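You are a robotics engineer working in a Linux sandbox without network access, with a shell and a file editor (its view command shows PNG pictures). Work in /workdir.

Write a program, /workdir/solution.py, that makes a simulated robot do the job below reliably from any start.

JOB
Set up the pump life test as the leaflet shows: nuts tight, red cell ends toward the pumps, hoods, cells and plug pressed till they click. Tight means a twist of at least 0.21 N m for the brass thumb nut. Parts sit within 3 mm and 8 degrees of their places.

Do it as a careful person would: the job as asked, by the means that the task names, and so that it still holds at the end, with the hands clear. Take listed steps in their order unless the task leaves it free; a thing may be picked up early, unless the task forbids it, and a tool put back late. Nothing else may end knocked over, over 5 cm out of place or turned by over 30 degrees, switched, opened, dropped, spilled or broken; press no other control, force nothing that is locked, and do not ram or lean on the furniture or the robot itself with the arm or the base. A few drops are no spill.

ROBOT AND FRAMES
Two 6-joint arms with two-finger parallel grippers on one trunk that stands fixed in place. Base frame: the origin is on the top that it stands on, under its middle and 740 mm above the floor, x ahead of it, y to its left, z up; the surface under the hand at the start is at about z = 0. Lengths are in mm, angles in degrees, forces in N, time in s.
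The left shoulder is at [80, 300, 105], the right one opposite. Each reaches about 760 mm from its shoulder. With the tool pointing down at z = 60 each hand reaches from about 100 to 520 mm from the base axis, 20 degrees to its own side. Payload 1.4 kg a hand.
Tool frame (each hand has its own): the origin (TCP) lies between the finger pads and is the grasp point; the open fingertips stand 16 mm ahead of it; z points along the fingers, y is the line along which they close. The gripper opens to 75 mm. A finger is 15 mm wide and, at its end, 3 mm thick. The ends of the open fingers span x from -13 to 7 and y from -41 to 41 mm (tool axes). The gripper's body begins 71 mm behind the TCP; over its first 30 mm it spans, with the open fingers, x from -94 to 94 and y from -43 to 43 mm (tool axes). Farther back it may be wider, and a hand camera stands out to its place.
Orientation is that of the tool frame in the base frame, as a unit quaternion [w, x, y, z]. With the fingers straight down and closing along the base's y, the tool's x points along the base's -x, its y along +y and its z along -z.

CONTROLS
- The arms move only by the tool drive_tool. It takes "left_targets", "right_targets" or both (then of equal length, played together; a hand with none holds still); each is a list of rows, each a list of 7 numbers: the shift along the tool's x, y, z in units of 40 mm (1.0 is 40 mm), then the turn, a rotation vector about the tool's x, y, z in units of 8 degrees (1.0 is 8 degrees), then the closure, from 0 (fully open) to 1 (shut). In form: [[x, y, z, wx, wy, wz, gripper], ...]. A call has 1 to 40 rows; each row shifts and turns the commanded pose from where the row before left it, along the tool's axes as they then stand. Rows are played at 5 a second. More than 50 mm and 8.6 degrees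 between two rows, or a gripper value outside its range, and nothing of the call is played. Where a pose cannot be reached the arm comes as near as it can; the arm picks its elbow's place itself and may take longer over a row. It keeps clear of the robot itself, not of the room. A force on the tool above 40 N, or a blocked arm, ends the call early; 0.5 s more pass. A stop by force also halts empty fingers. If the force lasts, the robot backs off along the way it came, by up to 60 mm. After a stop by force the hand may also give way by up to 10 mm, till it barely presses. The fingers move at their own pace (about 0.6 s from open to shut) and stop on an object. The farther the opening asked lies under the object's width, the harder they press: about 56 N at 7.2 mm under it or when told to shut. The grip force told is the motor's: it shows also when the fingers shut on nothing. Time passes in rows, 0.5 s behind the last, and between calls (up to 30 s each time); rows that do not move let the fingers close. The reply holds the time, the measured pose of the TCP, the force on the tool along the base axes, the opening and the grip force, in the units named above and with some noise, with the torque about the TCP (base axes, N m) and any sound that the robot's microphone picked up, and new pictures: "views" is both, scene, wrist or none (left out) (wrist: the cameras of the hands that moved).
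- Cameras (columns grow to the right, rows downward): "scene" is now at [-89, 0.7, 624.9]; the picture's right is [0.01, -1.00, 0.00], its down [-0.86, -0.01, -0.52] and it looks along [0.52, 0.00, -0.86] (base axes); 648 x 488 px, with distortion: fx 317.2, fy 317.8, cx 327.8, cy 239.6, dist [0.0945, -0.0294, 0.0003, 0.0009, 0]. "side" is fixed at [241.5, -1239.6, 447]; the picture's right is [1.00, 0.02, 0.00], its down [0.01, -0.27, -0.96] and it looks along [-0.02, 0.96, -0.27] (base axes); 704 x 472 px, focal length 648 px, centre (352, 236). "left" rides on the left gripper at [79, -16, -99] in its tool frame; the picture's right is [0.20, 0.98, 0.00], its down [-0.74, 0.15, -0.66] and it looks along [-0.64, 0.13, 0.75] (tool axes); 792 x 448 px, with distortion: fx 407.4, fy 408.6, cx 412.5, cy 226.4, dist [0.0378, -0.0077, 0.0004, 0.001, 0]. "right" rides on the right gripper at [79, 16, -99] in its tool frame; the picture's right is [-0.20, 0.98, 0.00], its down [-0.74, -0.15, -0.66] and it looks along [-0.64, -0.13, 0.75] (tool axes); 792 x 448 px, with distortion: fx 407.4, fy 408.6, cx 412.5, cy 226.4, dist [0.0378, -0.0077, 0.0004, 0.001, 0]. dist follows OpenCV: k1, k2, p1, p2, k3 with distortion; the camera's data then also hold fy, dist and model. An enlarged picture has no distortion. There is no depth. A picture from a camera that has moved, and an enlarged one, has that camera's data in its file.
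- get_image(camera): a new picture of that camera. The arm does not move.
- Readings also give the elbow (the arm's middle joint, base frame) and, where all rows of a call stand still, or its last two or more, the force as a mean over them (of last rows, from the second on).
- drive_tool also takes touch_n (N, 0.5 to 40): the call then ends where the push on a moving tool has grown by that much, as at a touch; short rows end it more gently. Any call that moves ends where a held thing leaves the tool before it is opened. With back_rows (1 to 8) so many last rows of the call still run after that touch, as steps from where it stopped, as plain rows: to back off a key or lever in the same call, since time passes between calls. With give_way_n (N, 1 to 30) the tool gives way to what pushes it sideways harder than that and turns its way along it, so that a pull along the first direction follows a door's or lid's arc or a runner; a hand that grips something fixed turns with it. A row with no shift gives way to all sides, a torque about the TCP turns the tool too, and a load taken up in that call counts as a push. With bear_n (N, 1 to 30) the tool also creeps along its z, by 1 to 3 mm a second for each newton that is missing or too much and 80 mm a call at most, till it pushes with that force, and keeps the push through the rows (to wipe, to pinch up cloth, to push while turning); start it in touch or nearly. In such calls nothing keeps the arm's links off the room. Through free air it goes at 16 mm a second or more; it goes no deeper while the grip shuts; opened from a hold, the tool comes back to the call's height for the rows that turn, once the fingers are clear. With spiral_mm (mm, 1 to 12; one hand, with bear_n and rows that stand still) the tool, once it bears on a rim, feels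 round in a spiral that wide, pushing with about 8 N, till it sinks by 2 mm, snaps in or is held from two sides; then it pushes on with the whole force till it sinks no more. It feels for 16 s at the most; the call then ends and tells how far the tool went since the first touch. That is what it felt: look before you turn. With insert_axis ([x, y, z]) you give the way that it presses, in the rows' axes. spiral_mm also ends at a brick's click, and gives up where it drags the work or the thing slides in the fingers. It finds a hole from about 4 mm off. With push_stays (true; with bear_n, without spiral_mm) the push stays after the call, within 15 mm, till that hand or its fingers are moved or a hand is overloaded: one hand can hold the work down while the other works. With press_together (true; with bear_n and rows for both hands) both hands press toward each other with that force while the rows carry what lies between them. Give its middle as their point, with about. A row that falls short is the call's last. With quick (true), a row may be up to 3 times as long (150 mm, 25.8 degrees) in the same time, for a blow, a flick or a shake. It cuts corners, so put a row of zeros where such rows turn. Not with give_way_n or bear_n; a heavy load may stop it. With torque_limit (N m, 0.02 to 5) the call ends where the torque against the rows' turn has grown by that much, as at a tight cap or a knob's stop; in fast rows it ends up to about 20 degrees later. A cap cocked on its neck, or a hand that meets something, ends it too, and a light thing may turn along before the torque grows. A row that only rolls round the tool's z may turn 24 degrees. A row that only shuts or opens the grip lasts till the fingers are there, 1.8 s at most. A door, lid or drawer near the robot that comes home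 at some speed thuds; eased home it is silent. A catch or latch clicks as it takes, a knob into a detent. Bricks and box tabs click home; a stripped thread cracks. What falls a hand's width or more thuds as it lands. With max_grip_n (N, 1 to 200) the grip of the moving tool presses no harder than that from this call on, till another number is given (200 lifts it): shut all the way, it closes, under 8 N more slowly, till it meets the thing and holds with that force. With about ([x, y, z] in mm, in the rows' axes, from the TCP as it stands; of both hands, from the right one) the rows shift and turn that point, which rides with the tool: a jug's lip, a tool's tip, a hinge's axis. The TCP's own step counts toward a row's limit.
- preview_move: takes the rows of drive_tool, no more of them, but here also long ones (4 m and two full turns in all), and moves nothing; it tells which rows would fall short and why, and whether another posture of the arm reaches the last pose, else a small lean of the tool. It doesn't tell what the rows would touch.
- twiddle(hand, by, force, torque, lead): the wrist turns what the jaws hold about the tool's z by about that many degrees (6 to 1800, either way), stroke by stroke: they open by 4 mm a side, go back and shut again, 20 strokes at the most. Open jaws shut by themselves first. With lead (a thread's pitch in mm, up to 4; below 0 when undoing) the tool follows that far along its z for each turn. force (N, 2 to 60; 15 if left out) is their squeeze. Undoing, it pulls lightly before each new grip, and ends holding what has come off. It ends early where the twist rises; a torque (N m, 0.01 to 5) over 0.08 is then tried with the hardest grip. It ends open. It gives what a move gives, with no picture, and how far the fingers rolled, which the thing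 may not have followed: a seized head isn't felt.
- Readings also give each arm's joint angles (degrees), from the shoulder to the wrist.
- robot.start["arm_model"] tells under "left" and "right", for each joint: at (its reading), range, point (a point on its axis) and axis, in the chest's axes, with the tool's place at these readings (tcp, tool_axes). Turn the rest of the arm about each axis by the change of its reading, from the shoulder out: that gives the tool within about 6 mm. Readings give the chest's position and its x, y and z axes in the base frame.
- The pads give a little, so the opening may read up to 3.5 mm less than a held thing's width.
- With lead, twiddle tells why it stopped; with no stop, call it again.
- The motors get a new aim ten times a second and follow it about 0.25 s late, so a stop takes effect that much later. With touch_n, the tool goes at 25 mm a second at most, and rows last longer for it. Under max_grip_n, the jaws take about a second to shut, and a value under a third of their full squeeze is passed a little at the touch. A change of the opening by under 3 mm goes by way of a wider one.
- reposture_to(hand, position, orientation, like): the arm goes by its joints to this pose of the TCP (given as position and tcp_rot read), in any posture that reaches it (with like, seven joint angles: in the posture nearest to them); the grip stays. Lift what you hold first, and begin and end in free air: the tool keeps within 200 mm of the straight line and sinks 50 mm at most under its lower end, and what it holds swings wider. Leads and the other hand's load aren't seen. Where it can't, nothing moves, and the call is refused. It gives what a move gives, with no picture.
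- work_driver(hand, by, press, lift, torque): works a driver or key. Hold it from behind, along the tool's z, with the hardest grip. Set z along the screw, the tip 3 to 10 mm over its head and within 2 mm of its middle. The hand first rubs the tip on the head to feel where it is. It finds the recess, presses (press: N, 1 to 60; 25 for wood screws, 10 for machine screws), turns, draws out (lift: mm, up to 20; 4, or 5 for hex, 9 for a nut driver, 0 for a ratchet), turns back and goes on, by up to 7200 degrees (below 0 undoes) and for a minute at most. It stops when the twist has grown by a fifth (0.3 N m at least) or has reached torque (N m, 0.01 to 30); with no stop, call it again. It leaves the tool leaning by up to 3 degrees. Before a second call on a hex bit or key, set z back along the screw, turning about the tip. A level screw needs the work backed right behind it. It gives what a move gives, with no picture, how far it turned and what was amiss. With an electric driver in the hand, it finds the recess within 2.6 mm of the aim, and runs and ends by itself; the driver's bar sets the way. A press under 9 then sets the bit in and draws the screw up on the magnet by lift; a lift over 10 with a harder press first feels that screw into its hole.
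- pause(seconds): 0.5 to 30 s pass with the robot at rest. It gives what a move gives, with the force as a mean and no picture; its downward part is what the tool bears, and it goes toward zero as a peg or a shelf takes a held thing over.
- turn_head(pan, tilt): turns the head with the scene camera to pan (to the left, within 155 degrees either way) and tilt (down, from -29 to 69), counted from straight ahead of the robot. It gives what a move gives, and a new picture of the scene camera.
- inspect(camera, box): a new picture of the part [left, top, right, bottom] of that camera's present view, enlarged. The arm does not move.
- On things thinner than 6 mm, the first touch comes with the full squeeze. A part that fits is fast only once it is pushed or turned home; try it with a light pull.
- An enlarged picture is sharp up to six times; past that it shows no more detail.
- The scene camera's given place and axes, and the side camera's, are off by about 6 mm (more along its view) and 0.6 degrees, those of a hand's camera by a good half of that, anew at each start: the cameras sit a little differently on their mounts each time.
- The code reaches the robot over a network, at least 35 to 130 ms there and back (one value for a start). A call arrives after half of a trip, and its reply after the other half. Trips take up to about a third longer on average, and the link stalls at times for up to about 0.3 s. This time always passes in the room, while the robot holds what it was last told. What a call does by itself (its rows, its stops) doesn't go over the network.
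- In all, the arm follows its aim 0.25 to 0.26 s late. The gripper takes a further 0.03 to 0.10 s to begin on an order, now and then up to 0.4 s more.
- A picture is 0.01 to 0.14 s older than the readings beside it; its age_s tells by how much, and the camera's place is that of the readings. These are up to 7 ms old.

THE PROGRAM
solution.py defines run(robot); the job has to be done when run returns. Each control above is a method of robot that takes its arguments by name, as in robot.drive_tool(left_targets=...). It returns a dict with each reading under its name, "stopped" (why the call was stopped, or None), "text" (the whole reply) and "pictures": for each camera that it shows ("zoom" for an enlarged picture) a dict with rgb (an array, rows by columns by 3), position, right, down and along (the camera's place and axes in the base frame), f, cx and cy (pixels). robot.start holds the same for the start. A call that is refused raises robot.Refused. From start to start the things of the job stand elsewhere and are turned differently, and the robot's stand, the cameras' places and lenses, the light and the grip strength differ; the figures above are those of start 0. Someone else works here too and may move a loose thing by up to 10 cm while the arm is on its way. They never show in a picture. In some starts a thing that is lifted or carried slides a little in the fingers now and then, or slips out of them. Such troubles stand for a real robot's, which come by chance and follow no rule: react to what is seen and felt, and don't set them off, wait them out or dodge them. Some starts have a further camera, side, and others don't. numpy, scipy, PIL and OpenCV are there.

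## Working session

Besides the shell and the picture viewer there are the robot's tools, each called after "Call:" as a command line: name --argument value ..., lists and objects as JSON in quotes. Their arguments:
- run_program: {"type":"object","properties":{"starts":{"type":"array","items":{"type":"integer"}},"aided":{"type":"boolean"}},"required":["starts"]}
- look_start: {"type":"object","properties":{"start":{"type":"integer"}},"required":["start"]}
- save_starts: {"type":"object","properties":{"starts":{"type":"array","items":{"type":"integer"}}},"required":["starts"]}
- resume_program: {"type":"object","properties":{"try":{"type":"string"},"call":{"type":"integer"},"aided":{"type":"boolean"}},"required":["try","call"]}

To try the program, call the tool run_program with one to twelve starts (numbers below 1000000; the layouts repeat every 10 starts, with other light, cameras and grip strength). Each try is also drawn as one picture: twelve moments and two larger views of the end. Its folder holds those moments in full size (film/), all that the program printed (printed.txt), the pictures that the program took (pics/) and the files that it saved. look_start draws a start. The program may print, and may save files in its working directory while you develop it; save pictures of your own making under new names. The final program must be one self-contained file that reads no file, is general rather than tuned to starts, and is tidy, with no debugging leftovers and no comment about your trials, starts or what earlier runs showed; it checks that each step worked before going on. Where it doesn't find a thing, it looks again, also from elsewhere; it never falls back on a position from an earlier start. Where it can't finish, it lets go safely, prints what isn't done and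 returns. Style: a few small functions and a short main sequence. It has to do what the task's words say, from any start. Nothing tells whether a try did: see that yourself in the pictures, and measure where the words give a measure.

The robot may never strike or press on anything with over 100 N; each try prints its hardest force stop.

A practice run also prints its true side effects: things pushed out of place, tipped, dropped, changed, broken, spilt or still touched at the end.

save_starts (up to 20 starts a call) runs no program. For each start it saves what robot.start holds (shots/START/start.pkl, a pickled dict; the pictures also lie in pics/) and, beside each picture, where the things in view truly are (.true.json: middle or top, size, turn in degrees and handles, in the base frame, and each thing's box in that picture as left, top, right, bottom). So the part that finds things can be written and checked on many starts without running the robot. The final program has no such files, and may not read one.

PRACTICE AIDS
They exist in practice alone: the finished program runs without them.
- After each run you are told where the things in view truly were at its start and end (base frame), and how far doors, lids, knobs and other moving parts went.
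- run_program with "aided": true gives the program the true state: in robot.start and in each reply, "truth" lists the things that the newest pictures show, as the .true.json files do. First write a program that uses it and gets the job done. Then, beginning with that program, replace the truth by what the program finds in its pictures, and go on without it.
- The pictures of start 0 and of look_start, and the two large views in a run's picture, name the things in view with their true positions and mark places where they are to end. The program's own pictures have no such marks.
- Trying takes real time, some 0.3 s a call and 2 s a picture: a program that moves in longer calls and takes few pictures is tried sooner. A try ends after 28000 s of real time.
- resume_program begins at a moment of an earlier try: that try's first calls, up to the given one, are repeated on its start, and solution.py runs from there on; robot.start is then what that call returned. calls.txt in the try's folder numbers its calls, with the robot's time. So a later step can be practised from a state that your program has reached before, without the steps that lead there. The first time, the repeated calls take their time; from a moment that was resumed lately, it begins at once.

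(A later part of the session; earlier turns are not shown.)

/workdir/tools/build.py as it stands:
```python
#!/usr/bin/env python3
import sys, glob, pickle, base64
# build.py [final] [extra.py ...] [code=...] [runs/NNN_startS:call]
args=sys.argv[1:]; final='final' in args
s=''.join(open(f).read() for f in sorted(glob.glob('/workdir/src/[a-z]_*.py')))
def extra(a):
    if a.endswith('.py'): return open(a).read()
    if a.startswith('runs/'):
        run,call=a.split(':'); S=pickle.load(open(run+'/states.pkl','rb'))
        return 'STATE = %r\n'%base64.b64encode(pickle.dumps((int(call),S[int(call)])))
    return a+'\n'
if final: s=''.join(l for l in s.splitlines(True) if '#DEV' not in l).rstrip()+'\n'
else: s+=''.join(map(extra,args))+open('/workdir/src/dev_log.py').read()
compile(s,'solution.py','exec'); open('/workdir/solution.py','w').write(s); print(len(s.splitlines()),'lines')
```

```bash
cd /workdir && python3 tools/build.py final && sed -n 1,470p solution.py
```

```text
1747 lines
"""Sets up the pump life test: sockets, pumps, clamp bar, nuts, hoods, cells, plug.

Things are located by fitting their outlines to the pictures. The fixture is the reference for
all cameras and for the arms' joint errors. Units are mm, degrees and N; a pose is a 4 x 4 matrix.
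"""
import contextlib
import copy
import itertools
from dataclasses import dataclass, replace
from typing import Callable

import cv2
import numpy as np
from scipy.ndimage import gaussian_filter1d
from scipy.optimize import least_squares
from scipy.spatial import ConvexHull
from scipy.spatial.transform import Rotation

inv, norm = np.linalg.inv, np.linalg.norm


class Failed(Exception):
    """A step did not work."""


# ---------------------------------------------------------------- poses

UP = np.array([0.0, 0.0, 1.0])
DOWN = np.diag([-1.0, 1.0, -1.0])


def pose(place=(0, 0, 0), axes=np.eye(3)):
    result = np.eye(4)
    result[:3, :3], result[:3, 3] = axes, place
    return result


def turn(vector):
    return cv2.Rodrigues(np.radians(np.asarray(vector, float)))[0]


def turn_vector(axes):
    return Rotation.from_matrix(axes).as_rotvec(degrees=True)


def apply(frame, points):
    return np.asarray(points, float) @ frame[:3, :3].T + frame[:3, 3]


def nudged(frame, change):
    """The pose shifted along, and turned in place about, the base axes."""
    return pose(frame[:3, 3] + change[:3], turn(change[3:]) @ frame[:3, :3])


def change_to(goal, frame):
    return np.r_[goal[:3, 3] - frame[:3, 3], turn_vector(goal[:3, :3] @ frame[:3, :3].T)]


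def raised(frame, height):
    return pose(UP * height) @ frame


def spun(frame, yaw):
    return frame @ pose(axes=turn(UP * yaw))


def level(frame, height=0):
    """The pose set flat, at that height."""
    return pose([*frame[:2, 3], height], turn(UP * bearing(frame[:3, 0])))


def tilt_of(frame):
    return np.degrees(np.arctan2(norm(frame[:2, 2]), frame[2, 2]))


def attitude(yaw, lean=0):
    """Tool axes: fingers down, their tips swung ahead by lean, all turned left by yaw."""
    return turn([0, 0, yaw]) @ turn([0, -lean, 0]) @ DOWN


def bearing(vector):
    return np.degrees(np.arctan2(vector[1], vector[0]))


# ---------------------------------------------------------------- shapes

# Colour cues: weights on red, green and blue whose sum is larger inside an outline than outside.
LIGHT = np.array([0.5, 0.3, 0.2])
DARK = np.array([-0.1, -0.35, -0.55])
RED = np.array([0.7, -0.7, 0.0])
WARM = np.array([0.7, 0.0, -0.7])
YELLOW = np.array([-0.7, 1.5, -0.9])
GREEN = np.array([-0.7, 1.0, -0.5])
BLUE = np.array([-0.6, 0.1, 0.6])
GREY = np.array([0.8, 0.0, -0.4])


class Piece:
    """A convex piece of a thing. With a cue its outline is looked for; if solid it blocks."""

    def __init__(self, points, cue=None, solid=True):
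        self.points, self.cue = np.array(points, float), cue
        self.middle = self.points.mean(0)
        self.radius = norm(self.points - self.middle, axis=1).max()
        self.faces = np.unique(ConvexHull(self.points).equations.round(4), axis=0) if solid else None

    def hull(self):
        """Points spread over its sides, from its first end face to its last."""
        first, last = np.split(self.points, 2) if len(self.points) == 8 else (self.points[:36:4], self.points[-36::4])
        return np.linspace(first, last, 2 + int(norm(first[0] - last[0]) / 12)).reshape(-1, 3)


def box(xs, ys, zs):
    return np.array(list(itertools.product(xs, ys, zs)), float)


def lathe(profile, x=0, y=0):
    """Points on upright circles, each given as (radius, height)."""
    angles = np.radians(np.arange(0, 360, 10))
    return np.concatenate([np.c_[x + r * np.cos(angles), y + r * np.sin(angles), np.full(36, z)]
                           for r, z in profile])


# The fixture's frame lies under the middle of its plate, x from the cell holders to the pumps.
STATIONS, POSTS, PUMP_ROW, PIN = (75, 25, -25, -75), (124, -124), 40, (-40, -124)


def fixture_pieces():
    pieces = [Piece(box((-79.7, 79.9), (-149.8, 149.8), (0, 11.8)), GREY),
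              Piece(lathe([(13, 12), (13, 14.6)], *PIN), DARK),
              Piece(lathe([(4.8, 14.6), (4.8, 23.6), (2.8, 25.6)], *PIN), WARM)]
    for y in STATIONS:
        sides = (y - 11, y + 11)
        pieces += [Piece(np.r_[box((-9.8, 1.8), sides, (12, 27.2)), box((-7.8, 1.8), sides, [29.2])], RED),
                   Piece(box((-67, -9.8), sides, (12, 14.6)), DARK),
                   Piece(box((-67, -63), sides, (12, 29)), DARK),
                   Piece(lathe([(21.3, 17.3)], PUMP_ROW, y), LIGHT, solid=False)]
        pieces += [Piece(box(xs, (y + 7.5 * s, y + 11 * s), (12, 25)))
                   for s in (1, -1) for xs in ((-67, -53), (-19, -9.8))]
    for y in POSTS:
        pieces += [Piece(lathe([(9, 12), (9, 80)], PUMP_ROW, y)),
                   Piece(lathe([(9, 80)], PUMP_ROW, y), GREY, solid=False),
                   Piece(lathe([(4, 80), (4, 103.5), (2.5, 105)], PUMP_ROW, y))]
    return pieces


def finger_pieces(gap):
    """The fingers in the tool frame."""
    tip = np.r_[box((6.2, -4.8), (-0.1, 2.6), [14.1]), box([6.35], (-0.1, 6.3), [-6.85]),
                box([-23.3], (-0.1, 4), [-6.85])]
    rim = np.r_[box((7, -6), (-0.7, 3.5), [15]), box((7.5, -25), (-0.7, 7.5), [-7])]
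    root = np.r_[box((8, -26), (-1, 8), [-5]), box((10, -80), (-1, 27), (-48, -80))]
    return [[Piece((points + [0, gap / 2, 0]) * [1, side, 1], cue) for side in (1, -1)]
            for points, cue in ((tip, DARK), (rim, None), (root, None))]


FIXTURE = fixture_pieces()
LEAFLET = Piece(np.r_[box((212, 400), (-150, 300), [0]), box([400], (-150, 300), [265])])  # behind the fixture
ROBOT = [Piece(np.r_[lathe([(55, 0)]), lathe([(30, 400)], -80)]),  # the head's mast and the arms' feet
         *[Piece(lathe([(40, 0), (40, 75)], 60, y)) for y in (300, -300)],
         *[Piece(box((24, 96), (y - 100, y + 100), (0, 8))) for y in (300, -300)]]
PAD = np.array([-1.0, 0.0, 9.0])  # the point between the fingertips that grips


@dataclass(eq=False)
class Kind:
    """A sort of part. Its frame lies under its middle, a cell's on its axis; lengths run along x."""
    name: str
    pieces: list
    masks: Callable  # from red, green and blue to masks, one of which shows its coloured patch
    patch: tuple  # that patch's height, and its least and greatest area
    width: float  # between the fingers
    tips: float  # how far down the fingertips reach
    seats: list  # its places on the fixture
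    depth: float  # how high above such a place it is clear of everything
    mouth: float  # how high above it the close fit begins
    rests: tuple = (0, 12)  # the heights at which it may wait, the usual one first
    round: bool = True
    leans: tuple = (22, 32, 12, 0, -15, -28, 40, -35, -40)  # of the fingers that grip it, the best first
    clicks: bool = False
    thread: float = 0  # how far it is screwed down
    weight: float = 0.3
    tray: tuple = ()  # what it stands in at first

    def __post_init__(self):
        self.bulk = np.concatenate([piece.hull() for piece in self.pieces if piece.faces is not None])
        self.height = self.bulk[:, 2].max()
        marked = next(piece.points for piece in self.pieces if piece.cue is not None)
        self.centre = (marked.min(0) + marked.max(0)) / 2
        self.marks = np.zeros((1, 3)) if self.round else np.outer([0.9, -0.9], [self.bulk[:, 0].max(), 0, 0])

    def grasp(self, yaw, lean):
        """The hand's pose in the part's frame."""
        axes = attitude(yaw, lean)
        lowest = ((box((6.2, -4.8), [0], [14.1]) - PAD) @ axes[2]).min()
        return pose(UP * (self.tips - lowest) - axes @ PAD, axes)

    def middle(self, frame):
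        return apply(frame, self.centre)

    def falls(self, frame):
        """The poses in which it may have come to lie with its middle at a level pose."""
        if self.round:
            tilts = (45, 90) if self.thread else [90]
            turns = [(0, 0), (0, 180), *itertools.product(range(0, 360, 30), tilts)]
        else:
            turns = itertools.product((0, 180), (-15, 0, 15))
        return [spun(frame, yaw) @ pose(axes=turn([0, tilt, 0])) @ pose(-self.centre) for yaw, tilt in turns]

    def resting(self, axes, spot):
        """The pose with these axes in which it touches the table, its middle over a spot."""
        bulk = self.bulk @ axes.T
        return pose([*(spot[:2] - bulk.mean(0)[:2]), -bulk[:, 2].min()], axes)


@dataclass(eq=False)
class Part:
    kind: Kind
    pose: np.ndarray
    stray: bool = False  # it does not stand as usual, but as it fell

    def lie(self, frame):
        """Take on a pose that was seen, set flat if that is how it stands."""
        if self.kind is CELL:
            frame = frame @ pose(axes=turn([-bearing(frame[2, [2, 1]]), 0, 0]))
        rest = min(self.kind.rests, key=lambda height: abs(height - frame[2, 3]))
        self.stray = tilt_of(frame) > 8 or abs(rest - frame[2, 3]) > 2
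        self.pose = frame if self.stray else level(frame, rest)


def row(x, ys, z, yaw=0):
    return [pose([x, y, z], turn(UP * yaw)) for y in ys]


SOCKET = Kind(
    "socket",
    [Piece(lathe([(16.4, 0), (17, 9), (17, 25.7)]), DARK), Piece(lathe([(12.7, 25.9)]), -LIGHT, solid=False)],
    lambda r, g, b: [(r < level) & (b < 1.35 * r + 6) & (r < 1.5 * b + 6) for level in (22, 36, 85)],
    patch=(15, 300, 2200), width=34, tips=10, seats=row(PUMP_ROW, STATIONS[::-1], 12), depth=6, mouth=6)
PUMP = Kind(
    "pump",
    [Piece(lathe([(12, 0), (12, 22.3)])), Piece(lathe([(12.3, 22.3), (12.3, 32.8)]), GREEN),
     Piece(lathe([(12.3, 32.8), (12.5, 51.9)]), LIGHT), Piece(lathe([(12.5, 51.9), (12.5, 53.9)]), DARK),
     Piece(lathe([(12.5, 53.9), (12.5, 61)]), LIGHT), Piece(lathe([(8, 61), (8, 94)]))],
    lambda r, g, b: [(g > 1.6 * r) & (g > 1.35 * b)],
    patch=(27, 60, 600), width=24.5, tips=39, seats=row(PUMP_ROW, STATIONS[::-1], 18), depth=20, mouth=20,
    rests=(8, 0), tray=(Piece(box((-30, 30), (-30, 30), (0, 6))), Piece(lathe([(17, 6), (17, 23)]))))
BAR = Kind(
    "bar",
    [Piece(box((-137.8, 137.8), (-20.8, 20.8), (0, 6.7)), WARM),
     *[Piece(lathe([(19.1, 6.7), (19.1, 11.8)], x), -WARM) for x in STATIONS],
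     *[Piece(lathe([(4.5, 6.9)], x), -WARM, solid=False) for x in POSTS]],
    lambda r, g, b: [cv2.morphologyEx(np.uint8((r > 1.5 * g) & (g > 1.6 * b)), cv2.MORPH_CLOSE, np.ones((9, 9)))],
    patch=(7, 5000, 16000), width=42, tips=-3, seats=row(PUMP_ROW, [0], 80, 90), depth=35, mouth=25,
    rests=(14, 0), round=False, leans=(22, 30, 38, 46), weight=3.0,
    tray=(Piece(box((-28, 28), (-100, 100), (0, 6))),
          *[Piece(box((-24, 24), (y - 4, y + 4), (6, 14))) for y in (50, -50)]))
NUT = Kind(
    "nut",
    [Piece(lathe([(8.8, 0), (8.8, 5.1)])), Piece(lathe([(14, 5.1), (14, 15)]), YELLOW),
     *[Piece(lathe([(4.2, z)]), -YELLOW, solid=False) for z in (15.2, -0.2)]],
    lambda r, g, b: [(g > 1.8 * b) & (r > g) & (r < 1.6 * g)],
    patch=(15, 250, 1300), width=28, tips=4, seats=row(PUMP_ROW, POSTS, 87), depth=18, mouth=18,
    thread=7.5, leans=(0, 12, 24, -15, -28, 38, -35, 45))
HOOD = Kind(
    "hood",
    [Piece(lathe([(14.55, 0), (14.55, 42.8)]), LIGHT), Piece(lathe([(14.6, 42.8), (14.6, 47.8), (12.4, 50)]), GREY)],
    lambda r, g, b: [np.minimum(r, b) > level for level in range(100, 240, 15)],
    patch=(45, 300, 2200), width=29, tips=28, seats=row(PUMP_ROW, STATIONS, 87), depth=26, mouth=5,
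    clicks=True)
CELL = Kind(
    "cell",
    [Piece(np.roll(lathe(profile), 1, 1), cue, solid=len(profile) > 1) for profile, cue in (
        ([(7.1, -24.9), (7.1, 14.9)], BLUE), ([(7.1, 14.9), (7.1, 24.2)], RED),
        ([(6.7, 24.4)], BLUE), ([(4.9, 24.4)], -BLUE))],
    lambda r, g, b: [b - r > level for level in (60, 80, 100)],
    patch=(0, 200, 900), width=14.3, tips=-2.8, seats=row(-36, STATIONS, 21.8), depth=15, mouth=13,
    rests=(13.2, 7.2, 19.2), round=False, leans=(26, 32, 20, 10, 0, -15, -28), clicks=True)
PLUG = Kind(
    "plug",
    [Piece(lathe([(11, 0), (11, 21.8), (8.8, 24)]), RED), Piece(lathe([(5.3, -0.2)]), -RED, solid=False)],
    lambda r, g, b: [(r > 2.3 * g) & (r > 2 * b) & (r > 50) & (g - b < 0.13 * r)],
    patch=(14, 200, 1000), width=22, tips=7, seats=row(PIN[0], PIN[1:], 14.6), depth=11, mouth=11,
    clicks=True)
KINDS = (SOCKET, PUMP, BAR, NUT, HOOD, CELL, PLUG)  # in the leaflet's order


# ---------------------------------------------------------------- outline fitting

class View:
    """A picture without distortion and colour cast, and its camera's pose."""

    def __init__(self, picture, balance=1.0):
        self.f = picture["f"]
        self.centre = np.array([picture["cx"], picture["cy"]]) - 0.5
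        rgb = (np.asarray(picture["rgb"]) * balance).astype(np.float32)
        self.size = np.array(rgb.shape[1::-1])
        self.valid = np.ones(rgb.shape[:2], np.uint8)
        if picture.get("dist") is not None:
            ideal = np.array([[self.f, 0, self.centre[0]], [0, self.f, self.centre[1]], [0, 0, 1]])
            lens = ideal.copy()
            lens[1, 1] = picture.get("fy", self.f)
            maps = cv2.initUndistortRectifyMap(lens, np.array(picture["dist"], float), None, ideal,
                                               rgb.shape[1::-1], cv2.CV_32FC1)
            rgb = cv2.remap(rgb, *maps, cv2.INTER_CUBIC, borderMode=cv2.BORDER_REPLICATE)
            self.valid = cv2.remap(self.valid, *maps, cv2.INTER_NEAREST)
        self.valid = cv2.erode(self.valid, np.ones((7, 7), np.uint8), borderValue=0)
        self.rgb = cv2.GaussianBlur(rgb, (0, 0), 0.7)
        axes = np.array([picture["right"], picture["down"], picture["along"]]).T
        self.stated = pose(picture["position"], Rotation.from_matrix(axes).as_matrix())
        self.pose = self.stated
        self.blockers = []

    def project(self, points):
        local = apply(inv(self.pose), points)
        return local[..., :2] / np.maximum(local[..., 2:], 1.0) * self.f + self.centre

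    def ray(self, pixels):
        flat = (np.asarray(pixels, float) - self.centre) / self.f
        return np.concatenate([flat, np.ones_like(flat[..., :1])], -1) @ self.pose[:3, :3].T

    def at_height(self, pixels, height):
        ray = self.ray(pixels)
        return self.pose[:3, 3] + ray * (height - self.pose[2, 3]) / ray[..., 2:]

    def apart(self, first, second):
        """How far a point lies off the line of sight to another."""
        sight = first - self.pose[:3, 3]
        return norm(np.cross(sight, second - first)) / norm(sight)

    def colours(self, pixels):
        return cv2.remap(self.rgb, pixels.astype(np.float32), None, cv2.INTER_LINEAR,
                         borderMode=cv2.BORDER_REPLICATE)

    def shows(self, pixels):
        columns, rows = np.clip(np.rint(pixels), 0, self.size - 1).astype(int).T
        return self.valid[rows, columns].T > 0


def hidden(eye, points, frame, pieces):
    """Which points lie behind one of the solid pieces of a thing at that pose."""
    start, ends = apply(inv(frame), eye), apply(inv(frame), points)
    rays = ends - start
    lengths = norm(rays, axis=1)
    rays /= lengths[:, None]
    result = np.zeros(len(points), bool)
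    for piece in pieces:
        if piece.faces is None:
            continue
        near = np.flatnonzero(norm(np.cross(rays, piece.middle - start), axis=1) < piece.radius)
        slope = rays[near] @ piece.faces[:, :3].T + 1e-12
        meets = -(piece.faces[:, :3] @ start + piece.faces[:, 3] + 0.15) / slope
        enters = np.where(slope < 0, meets, 0).max(1)
        leaves = np.where(slope > 0, meets, np.inf).min(1)
        result[near] |= enters < np.minimum(leaves, lengths[near])
    return result


def outline(view, frame, pieces, blockers=(), spacing=4.0):
    """Visible points on the pieces' outlines, with outward picture normals and colour cues."""
    rows = [np.zeros((0, 8))]
    for piece in pieces:
        corners = apply(frame, piece.points)
        if piece.cue is None or apply(inv(view.pose), corners)[:, 2].min() < 5:
            continue
        pixels = view.project(corners)
        first = cv2.convexHull(pixels.astype(np.float32), returnPoints=False)[:, 0]
        second = np.roll(first, -1)
        sides = pixels[second] - pixels[first]
        lengths = norm(sides, axis=1) + 1e-9
        ends = np.cumsum(lengths)
        along = np.arange(spacing / 2, ends[-1], max(spacing, ends[-1] / 1500))
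        side = np.searchsorted(ends, along)
        share = ((ends[side] - along) / lengths[side])[:, None]
        points = piece.points[first[side]] * share + piece.points[second[side]] * (1 - share)
        normals = (sides[:, ::-1] * [1, -1] / lengths[:, None])[side]
        rows.append(np.c_[points, normals, np.tile(piece.cue, (len(side), 1))])
    rows = np.concatenate(rows)
    rows = rows[view.shows(view.project(apply(frame, rows[:, :3])))]
    points = apply(frame, rows[:, :3])
    covered = np.zeros(len(rows), bool)
    for place, solids in [(frame, pieces), *view.blockers, *blockers]:
        covered |= hidden(view.pose[:3, 3], points, place, solids)
    rows = rows[~covered]
    return rows[:, :3], rows[:, 3:5], rows[:, 5:]


def best_shift(view, pixels, normals, cues, reach):
    """The shift in the picture, within reach pixels, that lays an outline on the most edges."""
    every = max(1, len(pixels) // 250)
    pixels, normals, cues = pixels[::every], normals[::every], cues[::every]
    stride = max(1.0, reach / 22)
    steps = np.arange(-(reach // stride), reach // stride + 1) * stride
    shifts = np.stack(np.meshgrid(steps, steps), -1).reshape(-1, 2)
    places, across = pixels + shifts[:, None], normals * max(1.5, stride)
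    contrast = np.einsum("snc,nc->sn", view.colours(places - across) - view.colours(places + across), cues)
    scores = np.tanh(np.maximum(contrast, 0) / 20).mean(1)
    return shifts[np.argmax(scores * (1 - 0.1 * (norm(shifts, axis=1) / reach) ** 2))]


def nearest_edges(view, pixels, normals, cues, reach):
    """For each outline point the edge along its normal, and how distinct it is, from 0 to 1."""
    steps = np.arange(-reach - 2, reach + 2.1, 0.5)
    profile = np.einsum("nsc,nc->ns", view.colours(pixels[:, None] + normals[:, None] * steps[:, None]), cues)
    fall = -2 * gaussian_filter1d(profile, 1.2, axis=1, order=1)
    peaks = (fall >= np.roll(fall, 1, 1)) & (fall > np.roll(fall, -1, 1)) & (abs(steps) <= reach)
    merit = np.sqrt(np.maximum(fall, 0)) * peaks * np.exp(-0.5 * (steps / reach) ** 2)
    best = np.clip(merit.argmax(1), 1, len(steps) - 2)
    before, at, after = (fall[np.arange(len(best)), best + k] for k in (-1, 0, 1))
    offset = steps[best] + 0.25 * np.clip((after - before) / (2 * at - before - after + 1e-9), -1, 1)
    distinct = np.clip((at - 1.5) / 6, 0, 1) * (merit.max(1) > 0)
    return pixels + normals * offset[:, None], distinct


class Fit:
    """The pose at which a thing's outline matches the picture.

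    spread is how far the guess may be off: six deviations along and about the base axes, or their
    covariance. support is the share of the outline found, certainty the inverse covariance won.
    """

    def __init__(self, view, guess, pieces, spread, reach, blockers=()):
        spread = np.asarray(spread, float)
        self.prior = inv(spread if spread.ndim == 2 else np.diag(spread ** 2))
        self.view, self.guess, self.pose = view, guess, guess
        self.support, self.count, self.certainty = 0.0, 0, np.zeros((6, 6))
        for stage, width in enumerate((7, 5, 3, 2, 2) if reach > 12 else (4, 3, 2, 2)):
            points, normals, cues = outline(view, self.pose, pieces, blockers)
            if len(points) < 12:
                self.support = 0.0
                return
            pixels = view.project(apply(self.pose, points))
            if stage == 0 and reach:
                pixels = pixels + best_shift(view, pixels, normals, cues, reach)
            self.adjust(points, normals, *nearest_edges(view, pixels, normals, cues, width), width / 4)

    @property
    def merit(self):
        return self.count * self.support ** 2

    def spread(self):
        """The covariance of the pose found, with that of the camera's place and of the range."""
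        ray = np.r_[self.pose[:3, 3] - self.view.pose[:3, 3], 0, 0, 0]
        return inv(self.certainty + self.prior) + np.eye(6) * 0.1 + np.outer(ray, ray) * (norm(ray) / 4e4) ** 2

    def adjust(self, points, normals, edges, distinct, tolerance):
        def misses(frame):
            return ((self.view.project(apply(frame, points)) - edges) * normals).sum(1)

        for slack in (30, 3, 1, 1, 1):
            miss = misses(self.pose)
            slopes = np.stack([misses(nudged(self.pose, step)) - miss for step in np.eye(6) * 0.01], 1) * 100
            weights = distinct / (1 + (miss / (tolerance * slack * 1.5)) ** 2) ** 2
            self.certainty = slopes.T @ (slopes * weights[:, None])
            pull = slopes.T @ (weights * miss) + self.prior @ change_to(self.pose, self.guess)
            self.pose = nudged(self.pose, -np.linalg.solve(self.certainty + self.prior, pull))
        found = (abs(misses(self.pose)) < 1.2) * np.minimum(3 * distinct, 1)
        self.support, self.count = found.mean(), found.sum()


# ---------------------------------------------------------------- kinematics

# Joints count from the upper arm upright, the forearm level and the fingers pointing down.
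LIMITS = np.array([[-148, 148], [-88, 118], [-55, 85], [-178, -2], [-88, 88], [-118, 118]])
STIFFNESS = np.array([80, 80, 80, 10, 10, 10])  # N m per radian
BACKLASH = np.array([0.16, 0.03, 0.015, 0, 0.06, 0.03])
WRIST = np.array([-44, 0, -166.3])  # in the tool frame


def skeleton(joints):
```

```bash
cd /workdir && sed -n 470,900p solution.py
```

```text
def skeleton(joints):
    """Shoulder, elbow, wrist motor and tool pose, counted from the arm's foot."""
    heading = turn(UP * joints[0])
    upper, fore, wrist = (heading @ turn([0, pitch, 0]) for pitch in np.cumsum(joints[1:4]))
    shoulder = heading @ [20, 0, 105]
    elbow = shoulder + upper @ [0, 0, 264]
    centre = elbow + fore @ [245, 0, 60] + wrist @ [0, 0, -74]
    axes = wrist @ turn([joints[4], 0, 0]) @ turn(UP * joints[5]) @ DOWN
    return shoulder, elbow, centre + wrist @ [68, 0, 0], pose(centre - axes @ WRIST, axes)


def tool_pose(joints):
    return skeleton(joints)[3]


def joints_at(tool):
    """Inverse of tool_pose. A pose beyond reach gives an elbow beyond its limit."""
    x, y, z = apply(tool, WRIST)
    heading = bearing((x, y))
    m = turn(-UP * heading) @ tool[:3, :3] @ DOWN
    pitch, sway, roll = np.arctan2(m[0, 2], m[2, 2]), -np.arcsin(m[1, 2]), np.arctan2(m[1, 0], m[1, 1])
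    out, up = np.hypot(x, y) - 20 + 74 * np.sin(pitch), z - 105 + 74 * np.cos(pitch)
    upper, fore, span = 264, np.hypot(245, 60), np.hypot(out, up)
    bend = np.arccos(np.clip((span ** 2 - upper ** 2 - fore ** 2) / (2 * upper * fore), -1, 1))
    shoulder = np.arctan2(out, up) - np.arctan2(fore * np.sin(bend), upper + fore * np.cos(bend))
    elbow = bend - np.arctan2(245, 60)
    return np.r_[heading, np.degrees([shoulder, elbow, pitch - shoulder - elbow, sway, roll])]


def leeway(joints):
    return min((joints - LIMITS[:, 0]).min(), (LIMITS[:, 1] - joints).min())


def sag(joints):
    """How far the arm's own weight bends each joint beyond its reading."""
    shoulder, fore, pitch = np.radians(np.cumsum(joints[1:4]))
    sway = np.radians(joints[4])
    at_wrist = 0.15 * np.cos(pitch) - (1.02 + 0.51 * np.cos(sway)) * np.sin(pitch)
    at_elbow = at_wrist + 4.9 * np.cos(fore) + 1.4 * np.sin(fore)
    return np.array([0, 0.04 * (at_elbow + 8.4 * np.sin(shoulder)), 0.04 * at_elbow, 0.55 * at_wrist,
                     -0.46 * np.cos(pitch) * np.sin(sway), 0])


def levers(joints, points):
    """How far points of the tool move for one degree of each joint."""
    here = apply(tool_pose(joints), points)
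    return np.array([apply(tool_pose(joints + step), points) - here for step in np.eye(6) * 0.01]) * 100


def lead_for(joints, point, force):
    """How far the aim must lead the soft joints to exert a force at a point of the tool."""
    return np.degrees(np.degrees(levers(joints, point) / 1000) @ force / STIFFNESS)


class Calibration:
    """Where an arm truly is: errors of its foot, its camera's mount, its joint zeros and its sag."""

    USUAL = np.r_[15, 12, 2, 0.2, 1, 0.3, 5, 5, 5, 0.4, 0.4, 0.4, 1, 1, 1, 3, 3, 4, [0.25] * 6]

    def __init__(self, side, bracket):
        self.stand, self.bracket = pose([60, 300 * side, 0]), bracket
        self.adopt(np.zeros(24))

    def adopt(self, errors):
        self.errors = errors
        self.foot, self.mount = nudged(self.stand, errors[:6]), nudged(self.bracket, errors[6:12])

    def bias(self, joints):
        return self.errors[12:18] + (1 + self.errors[18:]) * sag(joints)

    def tool(self, joints):
        return self.foot @ tool_pose(joints + self.bias(joints))

    def joints(self, tool):
        true = joints_at(inv(self.foot) @ tool)
        return true - self.bias(true - self.errors[12:18])

    def solve(self, fixture, fits, fingers=None):
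        """Fit the errors to sightings of the fixture and of the fingertips."""
        seen = [(fit.view.joints, inv(fit.view.pose) @ fit.pose,
                 np.linalg.cholesky(inv(4 * inv(fit.certainty) + np.diag([0.1] * 3 + [0.003] * 3))).T)
                for fit in fits]

        def misses(errors):
            self.adopt(errors)
            parts = [errors / self.USUAL]
            for joints, relative, weight in seen:
                miss = weight @ change_to(self.tool(joints) @ self.mount @ relative, fixture)
                parts.append(miss / (1 + miss @ miss / 25) ** 0.25)
            if fingers:
                parts.append(4 * (self.mount @ inv(fingers.view.pose) @ fingers.pose)[:3, 3])
            return np.concatenate(parts)

        self.adopt(least_squares(misses, self.errors, x_scale=self.USUAL, max_nfev=25).x)


# ---------------------------------------------------------------- arms

# Balls (x, y, z, radius) that cover one finger, from its inner face, and the rest of the hand.
FINGER_BALLS = np.array([(4.5, 1.4, 12.7, 1.7), (-3.2, 1.4, 12.7, 1.7), (4, 2.3, 4, 2.5), (-10, 2, 4, 2.3),
                         (3, 3.2, -6, 3.4), (-18, 2.5, -6, 3), (2, 5, -18, 5.5), (-13, 5, -18, 5.5),
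                         (-28, 4, -19, 5), (1, 8, -32, 8.5), (-22, 8, -32, 8.5), (-45, 7, -35, 7),
                         *[(x, 12, -54, 13) for x in range(-82, 0, 20)]])
BODY_BALLS = np.array([*[(x, y, -80, 19) for x in (-6, -42, -76) for y in (-34, 0, 34)],
                       *[(-44, 0, z, 33) for z in (-115, -150, -185)]])
CAMERA_BALLS = np.array([(86, -17, -108, 19), (55, -13, -115, 10), (20, -8, -120, 10)])
# Balls on the left hand that the robot keeps off the axes of its upper arms.
SHY_BALLS = np.array([(70, -17, -130, 75), (-44, 0, -200, 88), *[(x, y * s, z, r) for s in (1, -1) for x, y, z, r in (
    (0, 39, 12, 51), (0, 42, -25, 54), (-45, 44, -35, 56), (-82, 50, -54, 62), (-10, 60, -70, 59), (-10, 20, -73, 59))]])
FRICTION = np.array([0.33, 0.6, 0.55, 0.5, 0.35, 0.33])  # how far a moving joint trails its aim
# A swing that dies away leaves a joint at its aim in spite of friction.
SWINGS = np.outer([1, -0.87, 0.75, -0.62, 0.5, -0.36, 0], [0.7, 0.95, -0.95, 0.75, -0.65, 0.65])
WIGGLE = np.array([[0, 0, 0, size * np.cos(angle), size * np.sin(angle), 0]
                   for size in (0.9, 1.3) for angle in np.radians(range(0, 360, 60))])
ALL_JOINTS = np.ones(6, bool)
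BERTH = 26  # the room that a travelling hand keeps, where it can
PARKED = np.array([95.0, -20, 15, -8, 0, 0])  # the left arm, out of the way and of the head camera's view


def off_segment(points, start, end):
    along = np.clip((points - start) @ (end - start) / norm(end - start) ** 2, 0, 1)
    return norm(points - start - np.outer(along, end - start), axis=1)


def off_foot(hand):
    """The level way from the nearer arm's foot to a hand."""
    return hand[:3, 3] * [1, 1, 0] - [60, np.copysign(300, hand[1, 3]), 0]


def distances(balls, solids, table=0):
    """For each ball the distance to the table or the nearest solid, 30 mm at the most."""
    result = np.minimum(balls[:, 2] - balls[:, 3] - table, 30)
    for frame, pieces in solids:
        local = (balls[:, :3] - frame[:3, 3]) @ frame[:3, :3]
        for piece in pieces:
            near = np.flatnonzero(norm(local - piece.middle, axis=1) < piece.radius + balls[:, 3] + 30)
            if piece.faces is not None and len(near):
                apart = (local[near] @ piece.faces[:, :3].T + piece.faces[:, 3]).max(1) - balls[near, 3]
                result[near] = np.minimum(result[near], apart)
    return result


def effort(first, second):
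    """How many rows the move between two postures takes at travelling speed."""
    change = change_to(tool_pose(second), tool_pose(first))
    return max(norm(change[:3]) / 36, norm(change[3:]) / 7.5, abs(second - first).max() / 14)


def paced(path):
    """Postures, one a row, that follow a path of postures and start and end gently."""
    fine = np.concatenate([np.linspace(a, b, 2 + int(2 * effort(a, b))) for a, b in zip(path, path[1:])])
    done = np.cumsum([0] + [effort(a, b) + 1e-6 for a, b in zip(fine, fine[1:])])
    steps = np.r_[0.5, np.ones(max(0, int(np.ceil(done[-1] - 1)))), 0.5]
    marks = np.cumsum(steps) / steps.sum() * done[-1]
    return list(np.stack([np.interp(marks, done, joint) for joint in fine.T], 1))


def stated_tool(reply, name):
    w, *xyz = reply[f"{name}_tcp_rot"]
    return pose(reply[f"{name}_position"], Rotation.from_quat([*xyz, w]).as_matrix())


class Arm:
    """One arm. Poses given to it and told by it are true ones, in the frame of the bench."""

    def __init__(self, robot, bench, name):
        self.robot, self.bench, self.name = robot, bench, name
        self.side = 1 if name == "left" else -1
        camera = View(robot.start["pictures"][name]).stated
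        self.model = Calibration(self.side, inv(stated_tool(robot.start, name)) @ camera)
        self.balance = 1.0
        self.drift = np.eye(4)  # what the last look at the fixture adds to the model
        self.opening = 75.0
        self.load, self.hold = None, None  # the part in the fingers, and its pose in the tool frame
        self.joints, self.slack, self.clicks = np.zeros(6), np.zeros(6), 0
        self.other_arm = (np.array(skeleton(PARKED)[:2]) + [0, 600, 0]) * [1, -self.side, 1]
        self.tried = []  # the hand poses used since the last success
        self.verdicts = {}  # which postures can be reached as things stand
        self.caution = 1.0  # how many swings' room a posture must have near the robot's body
        self.read(robot.start)
        self.aim = self.joints

    @property
    def hand(self):
        return self.drift @ self.model.tool(self.joints + self.slack)

    def joints_for(self, hand):
        return self.model.joints(inv(self.drift) @ hand)

    def read(self, reply):
        joints = joints_at(inv(self.model.stand) @ stated_tool(reply, self.name))
        self.joints, self.slack = joints, np.clip(self.slack - (joints - self.joints), -BACKLASH, BACKLASH)
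        self.gap, self.torque = reply[f"{self.name}_finger_gap"], np.array(reply[f"{self.name}_ft_torque"])
        self.clicks += any(sound in str(reply.get("heard")) for sound in ("snap", "click"))
        if self.load:
            self.bench.last_held = [self.hand[:3, 3] * [1, 1, 0]]

    def rows(self, postures):
        """The rows that lead from the aim through these postures, as an argument of a call."""
        tools = [tool_pose(joints) for joints in (self.aim, *postures)]
        steps = [inv(first) @ second for first, second in zip(tools, tools[1:])]
        return {f"{self.name}_targets": [
            np.r_[step[:3, 3] / 40, turn_vector(step[:3, :3]) / 8, 1 - self.opening / 75].tolist() for step in steps]}

    def play(self, postures, **options):
        """Drive the aim through these postures, one a row. Tells why it stopped early, if it did."""
        longest = 3 if options.get("quick") else 1.1
        way = [joints for first, second in zip((self.aim, *postures), postures)
               for joints in np.linspace(first, second, 2 + int(effort(first, second) / longest))[1:]]
        for piece in (way[first:first + 40] for first in range(0, len(way), 40)):
            reply = self.robot.drive_tool(**self.rows(piece), **options)
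            self.read(reply)
            if reply["stopped"] or any("out of reach" in key for key in reply):
                self.aim = self.joints
                return reply["stopped"]
            self.aim = piece[-1]
        return None

    def move(self, postures, **options):
        stop = self.play(postures, **options)
        if self.load and self.gap < self.load.kind.width - 6:
            self.load = None
            raise Failed("a part slipped out of the fingers")
        if stop:
            raise Failed(f"the {self.name} arm was stopped: {stop}")

    def set_fingers(self, opening, force=200):
        self.opening = float(np.clip(opening, 0, 75))
        self.play([self.aim] * (1 if opening else 3), max_grip_n=force)

    def balls(self, joints, gap, bulk=None):
        """Balls that cover the hand and its load in that posture, and the hand's distance to the upper arms."""
        finger = FINGER_BALLS + [0, gap / 2, 0, 0]
        balls = np.r_[finger, finger * [1, -1, 1, 1], BODY_BALLS, CAMERA_BALLS * [1, self.side, 1, 1]]
        if bulk is not None:
            balls = np.r_[balls, np.c_[bulk, np.zeros(len(bulk))]]
        shoulder, elbow, motor, tool = skeleton(joints + self.model.bias(joints))
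        balls = np.r_[np.c_[apply(tool, balls[:, :3]), balls[:, 3]], [[*motor, 45]]]
        shy = apply(tool, SHY_BALLS[:, :3] * [1, self.side, 1])
        apart = np.minimum(off_segment(shy, shoulder, elbow), off_segment(shy, *self.other_arm) - 20) - SHY_BALLS[:, 3]
        return np.c_[apply(self.model.foot, balls[:, :3]), balls[:, 3]], apart.min()

    def room(self, postures, gap, solids, bulk=None, table=0):
        """The free distance round each ball of the hand: one row for each posture."""
        balls, own = zip(*(self.balls(joints, gap, bulk) for joints in postures))
        return np.c_[distances(np.concatenate(balls), solids, table).reshape(len(own), -1), own]

    def strain(self, hands, rise, gap, solids):
        """How awkward it is to come down by rise mm to each of these poses: infinite if impossible."""
        heights = np.linspace(0, rise, 2 + int(rise / 16))
        costs, ways = np.full(len(hands), np.inf), {}
        for index, hand in enumerate(hands):
            way = [self.model.joints(raised(hand, height)) for height in heights]
            spare = min(map(leeway, way))
            if spare > 1.5:
                ways[index] = way
                stretch = norm(hand[:2, 3] - self.model.foot[:2, 3]) / 450
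                repeats = sum(norm(change_to(hand, earlier)) < 25 for earlier in self.tried)
                costs[index] = 3 * np.exp(-spare / 5) + stretch ** 4 + norm(way[0][4:] / [40, 100]) ** 2 + 2 * repeats
        if ways:
            room = self.room(sum(ways.values(), []), gap, solids, table=-4)
            room = room.reshape(len(ways), len(heights), -1).min(1)
            room[:, 2 * len(FINGER_BALLS):] -= 2
            costs[list(ways)] += np.where(room.min(1) > 0.3, np.exp(-room / 3).sum(1), np.inf)
        return costs

    def above(self, hand, rise, slant=0):
        """The posture above a hand pose, slanting away from the nearer arm's foot, or None.

        The fingers swing outward as far as reach demands.
        """
        shift = UP * rise + slant * min(rise, 60) * off_foot(hand) / norm(off_foot(hand))
        outward = turn(UP * self.model.joints(hand)[0]) @ [0, -1, 0]
        postures = (self.model.joints(nudged(hand, np.r_[shift, outward * lean])) for lean in range(0, 60, 2))
        return next((joints for joints in postures if leeway(joints) > 1), None)

    def routes(self, target):
        """Ways from the present posture to another: the direct one, then ever higher arches."""
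        ends = [self.model.tool(joints) for joints in (self.aim, target)]
        ranges = [norm(off_foot(end)) for end in ends]
        if min(ranges) > 150 or effort(self.aim, target) < 1:
            yield [self.aim, target]
        for slant in (0, 1) if min(ranges) > 150 else (1, 0.3, 0):
            for top in np.arange(min(end[2, 3] for end in ends) + 20, 330, 20):
                up, down = ([self.above(end, rise, slant * (far < 230)) for rise in np.arange(top - end[2, 3], 0, -20)]
                            for end, far in zip(ends, ranges))
                if all(joints is not None for joints in up + down):
                    yield [self.aim, *up[::-1], *down, target]

    def ways_to(self, target):
        """Ways to a posture that keep hand and load clear of everything: roomy ones first."""
        bulk = apply(self.hold, self.load.kind.bulk) if self.load else None
        gap, solids = self.gap if self.load else self.opening, self.bench.solids()
        narrow = {}
        for route in self.routes(target):
            way = paced(route)
            steps = [np.linspace(a, b, 3, endpoint=False) for a, b in zip([self.aim, *way], way)]
            fine = [*np.concatenate(steps), target]
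            room = self.room(fine, gap, solids, bulk, table=10)
            room = np.minimum(room[:, :-1].min(1), 3 * room[:, -1])
            track = np.array([tool_pose(joints)[:2, 3] for joints in fine])
            wanted = np.min([room[end] - 1 + 0.7 * norm(track - track[end], axis=1) for end in (0, -1)], 0)
            lack = (np.minimum(wanted, BERTH) - room).max()
            if lack <= 0:
                yield way
            elif lack < BERTH - 4 and (room >= np.minimum(wanted, 1)).all():
                narrow[lack] = way
        for lack in sorted(narrow):
            yield narrow[lack]

    def allows(self, way, further=()):
        """Whether the robot, which keeps clear of itself, would go this way and on through further postures."""
        postures = [*way[::-1 - len(way) // 34][::-1], *further]
        return "fall short" not in self.robot.preview_move(**self.rows(postures))["text"]

    def travel(self, target):
        way = next(filter(self.allows, self.ways_to(target)), None)
        if way is None:
            raise Failed(f"the {self.name} arm has no free way")
        self.drift = np.eye(4)
        self.move(way)
        if effort(self.joints, target) > 1:
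            self.move([target] * 3)
        if effort(self.joints, target) > 1:
            self.aim = self.joints
            raise Failed(f"the {self.name} arm did not arrive")

    def may_reach(self, hand, rise):
        """Whether the hand can come down to a pose. Near the robot's own body the robot is asked."""
        if norm(off_foot(hand)) > 260:
            return True
        descent = [self.model.joints(raised(hand, height)) for height in (rise, rise / 2, 0)]
        key = (self.caution, *descent[0].round(1))
        if key not in self.verdicts:
            way = next(self.ways_to(descent[0]), None)
            swings = self.aims([joints + self.caution * swing for joints in descent for swing in SWINGS[:2]])
            self.verdicts[key] = way is not None and self.allows(way, swings)
        return self.verdicts[key]

    def aims(self, postures):
        """What to aim at so that the loaded arm comes to rest in these postures."""
        lift = lead_for(postures[-1], self.hold[:3, 3], UP * self.load.kind.weight) if self.load else 0
        return list(np.clip(np.array(postures) + lift, *LIMITS.T))

    def glide(self, goal, step=10):
        """Move along a straight line, by so many mm a row, with each aim leading by the joint's friction."""
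        start = self.hand
        change = change_to(goal, start)
        count = int(max(norm(change[:3]) / step, norm(change[3:]) / 6)) + 1
        way = np.array([self.joints_for(nudged(start, change * k / count)) for k in range(count + 1)])
        if min(map(leeway, way[1:])) < -1:
            raise Failed(f"the {self.name} arm cannot reach that far")
        leading = way[1:] + FRICTION * np.clip(np.diff(way, axis=0) * count / 0.2, -1, 1)
        self.move(self.aims([*leading, leading[-1], way[-1]]))

    def swing_out(self, posture, chosen=ALL_JOINTS):
        """Bring the chosen joints to rest at a posture close by. Tells by how much they missed it.

        Rows only shift the robot's aim, and a stop resets it; where the joints rest shows where it is.
        """
        self.move(np.where(chosen, self.aims(posture + SWINGS), self.aim))
        self.slack = np.where(chosen, 0, self.slack)
        off = chosen * (self.joints - posture)
        self.aim = self.aim + off * np.clip(abs(off) * 1.3, 0.2, 0.9)
        return abs(off).max()

    def reach(self, posture):
        """Travel to a posture and come to rest there."""
        self.travel(posture)
        if self.swing_out(posture) > 0.7:
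            self.swing_out(posture)

    def settle(self, goal, points=(PAD,), across=2.0, along=1.2, course=UP):
        """Correct the pose, by as few joints as will do, till these points of the tool are near enough."""
        exact = self.joints_for(goal)
        weigh = np.eye(3) / across + np.outer(course, course) * (1 / along - 1 / across)
        for attempt in range(8):
            if attempt > 1 and norm(goal[:3, 3] - self.hand[:3, 3]) > 7:
                break
            miss = (apply(goal, points) - apply(self.hand, points)) @ weigh
            upright = norm(change_to(goal, self.hand)[3:]) < 1.2
            if upright and norm(miss, axis=1).max() < 1:
                return
            for chosen in np.array([[0, 0, 0, 1, 1, 1], [0, 1, 0, 1, 1, 1], ALL_JOINTS], bool):
                slopes = (levers(self.joints, points) @ weigh).reshape(6, -1) * chosen[:, None]
                rest = miss.ravel() - (exact - self.joints) @ slopes
                extra = np.linalg.solve(slopes @ slopes.T + np.eye(6) / 2, slopes @ rest)
                if upright and abs(rest - extra @ slopes).max() < 0.6 and norm(extra[3:]) < 0.75:
                    break
            self.swing_out(exact + extra, chosen)
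        if norm(goal[:3, 3] - self.hand[:3, 3]) > 5:
            raise Failed(f"something is in the {self.name} hand's way")

    def dip(self, goal, points, rise, depth):
        """Bring tool points down through a pose by the shoulder alone, which keeps them on course.

        Where they catch, the wrist wiggles. Tells how far they got beyond the pose.
        """
        joints = self.joints_for(goal)
        course = levers(joints, points)[1].mean(0)
        down = np.array([0, -1 / course[2], 0, 0, 0, 0])
        over = self.drift @ self.model.tool(joints - down * rise)
        self.settle(over, points, across=0.7, along=4, course=course / norm(course))

        def sunk():
            return (apply(goal, points) - apply(self.hand, points))[:, 2].mean()

        way = depth - sunk()
        first = np.where(down, self.aims([self.joints + FRICTION])[0], self.aim)
        self.move([first + down * min(mm, way) for mm in np.arange(3, way + 6, 3)])
        if sunk() < 3:
            self.move([*(self.aim + WIGGLE), self.aim])
        return sunk()

    def push(self, hand, point, forces):
        """Bear down at a point of the tool, which stays at that pose, with these forces, one a row."""
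        joints = self.joints_for(hand)
        postures = self.aims([joints + lead_for(joints, point, -UP * force) for force in forces])
        self.move(paced([self.aim, postures[0]]) + postures[1:])

    def look(self):
        """A picture of the hand's camera."""
        view = View(self.robot.get_image(camera=self.name)["pictures"][self.name], self.balance)
        view.joints = self.joints + self.slack
        return self.placed(view)

    def placed(self, view):
        hand = self.drift @ self.model.tool(view.joints)
        _, rims, roots = finger_pieces(self.gap)
        view.pose, view.blockers = hand @ self.model.mount, [(hand, rims + roots)]
        return view
```

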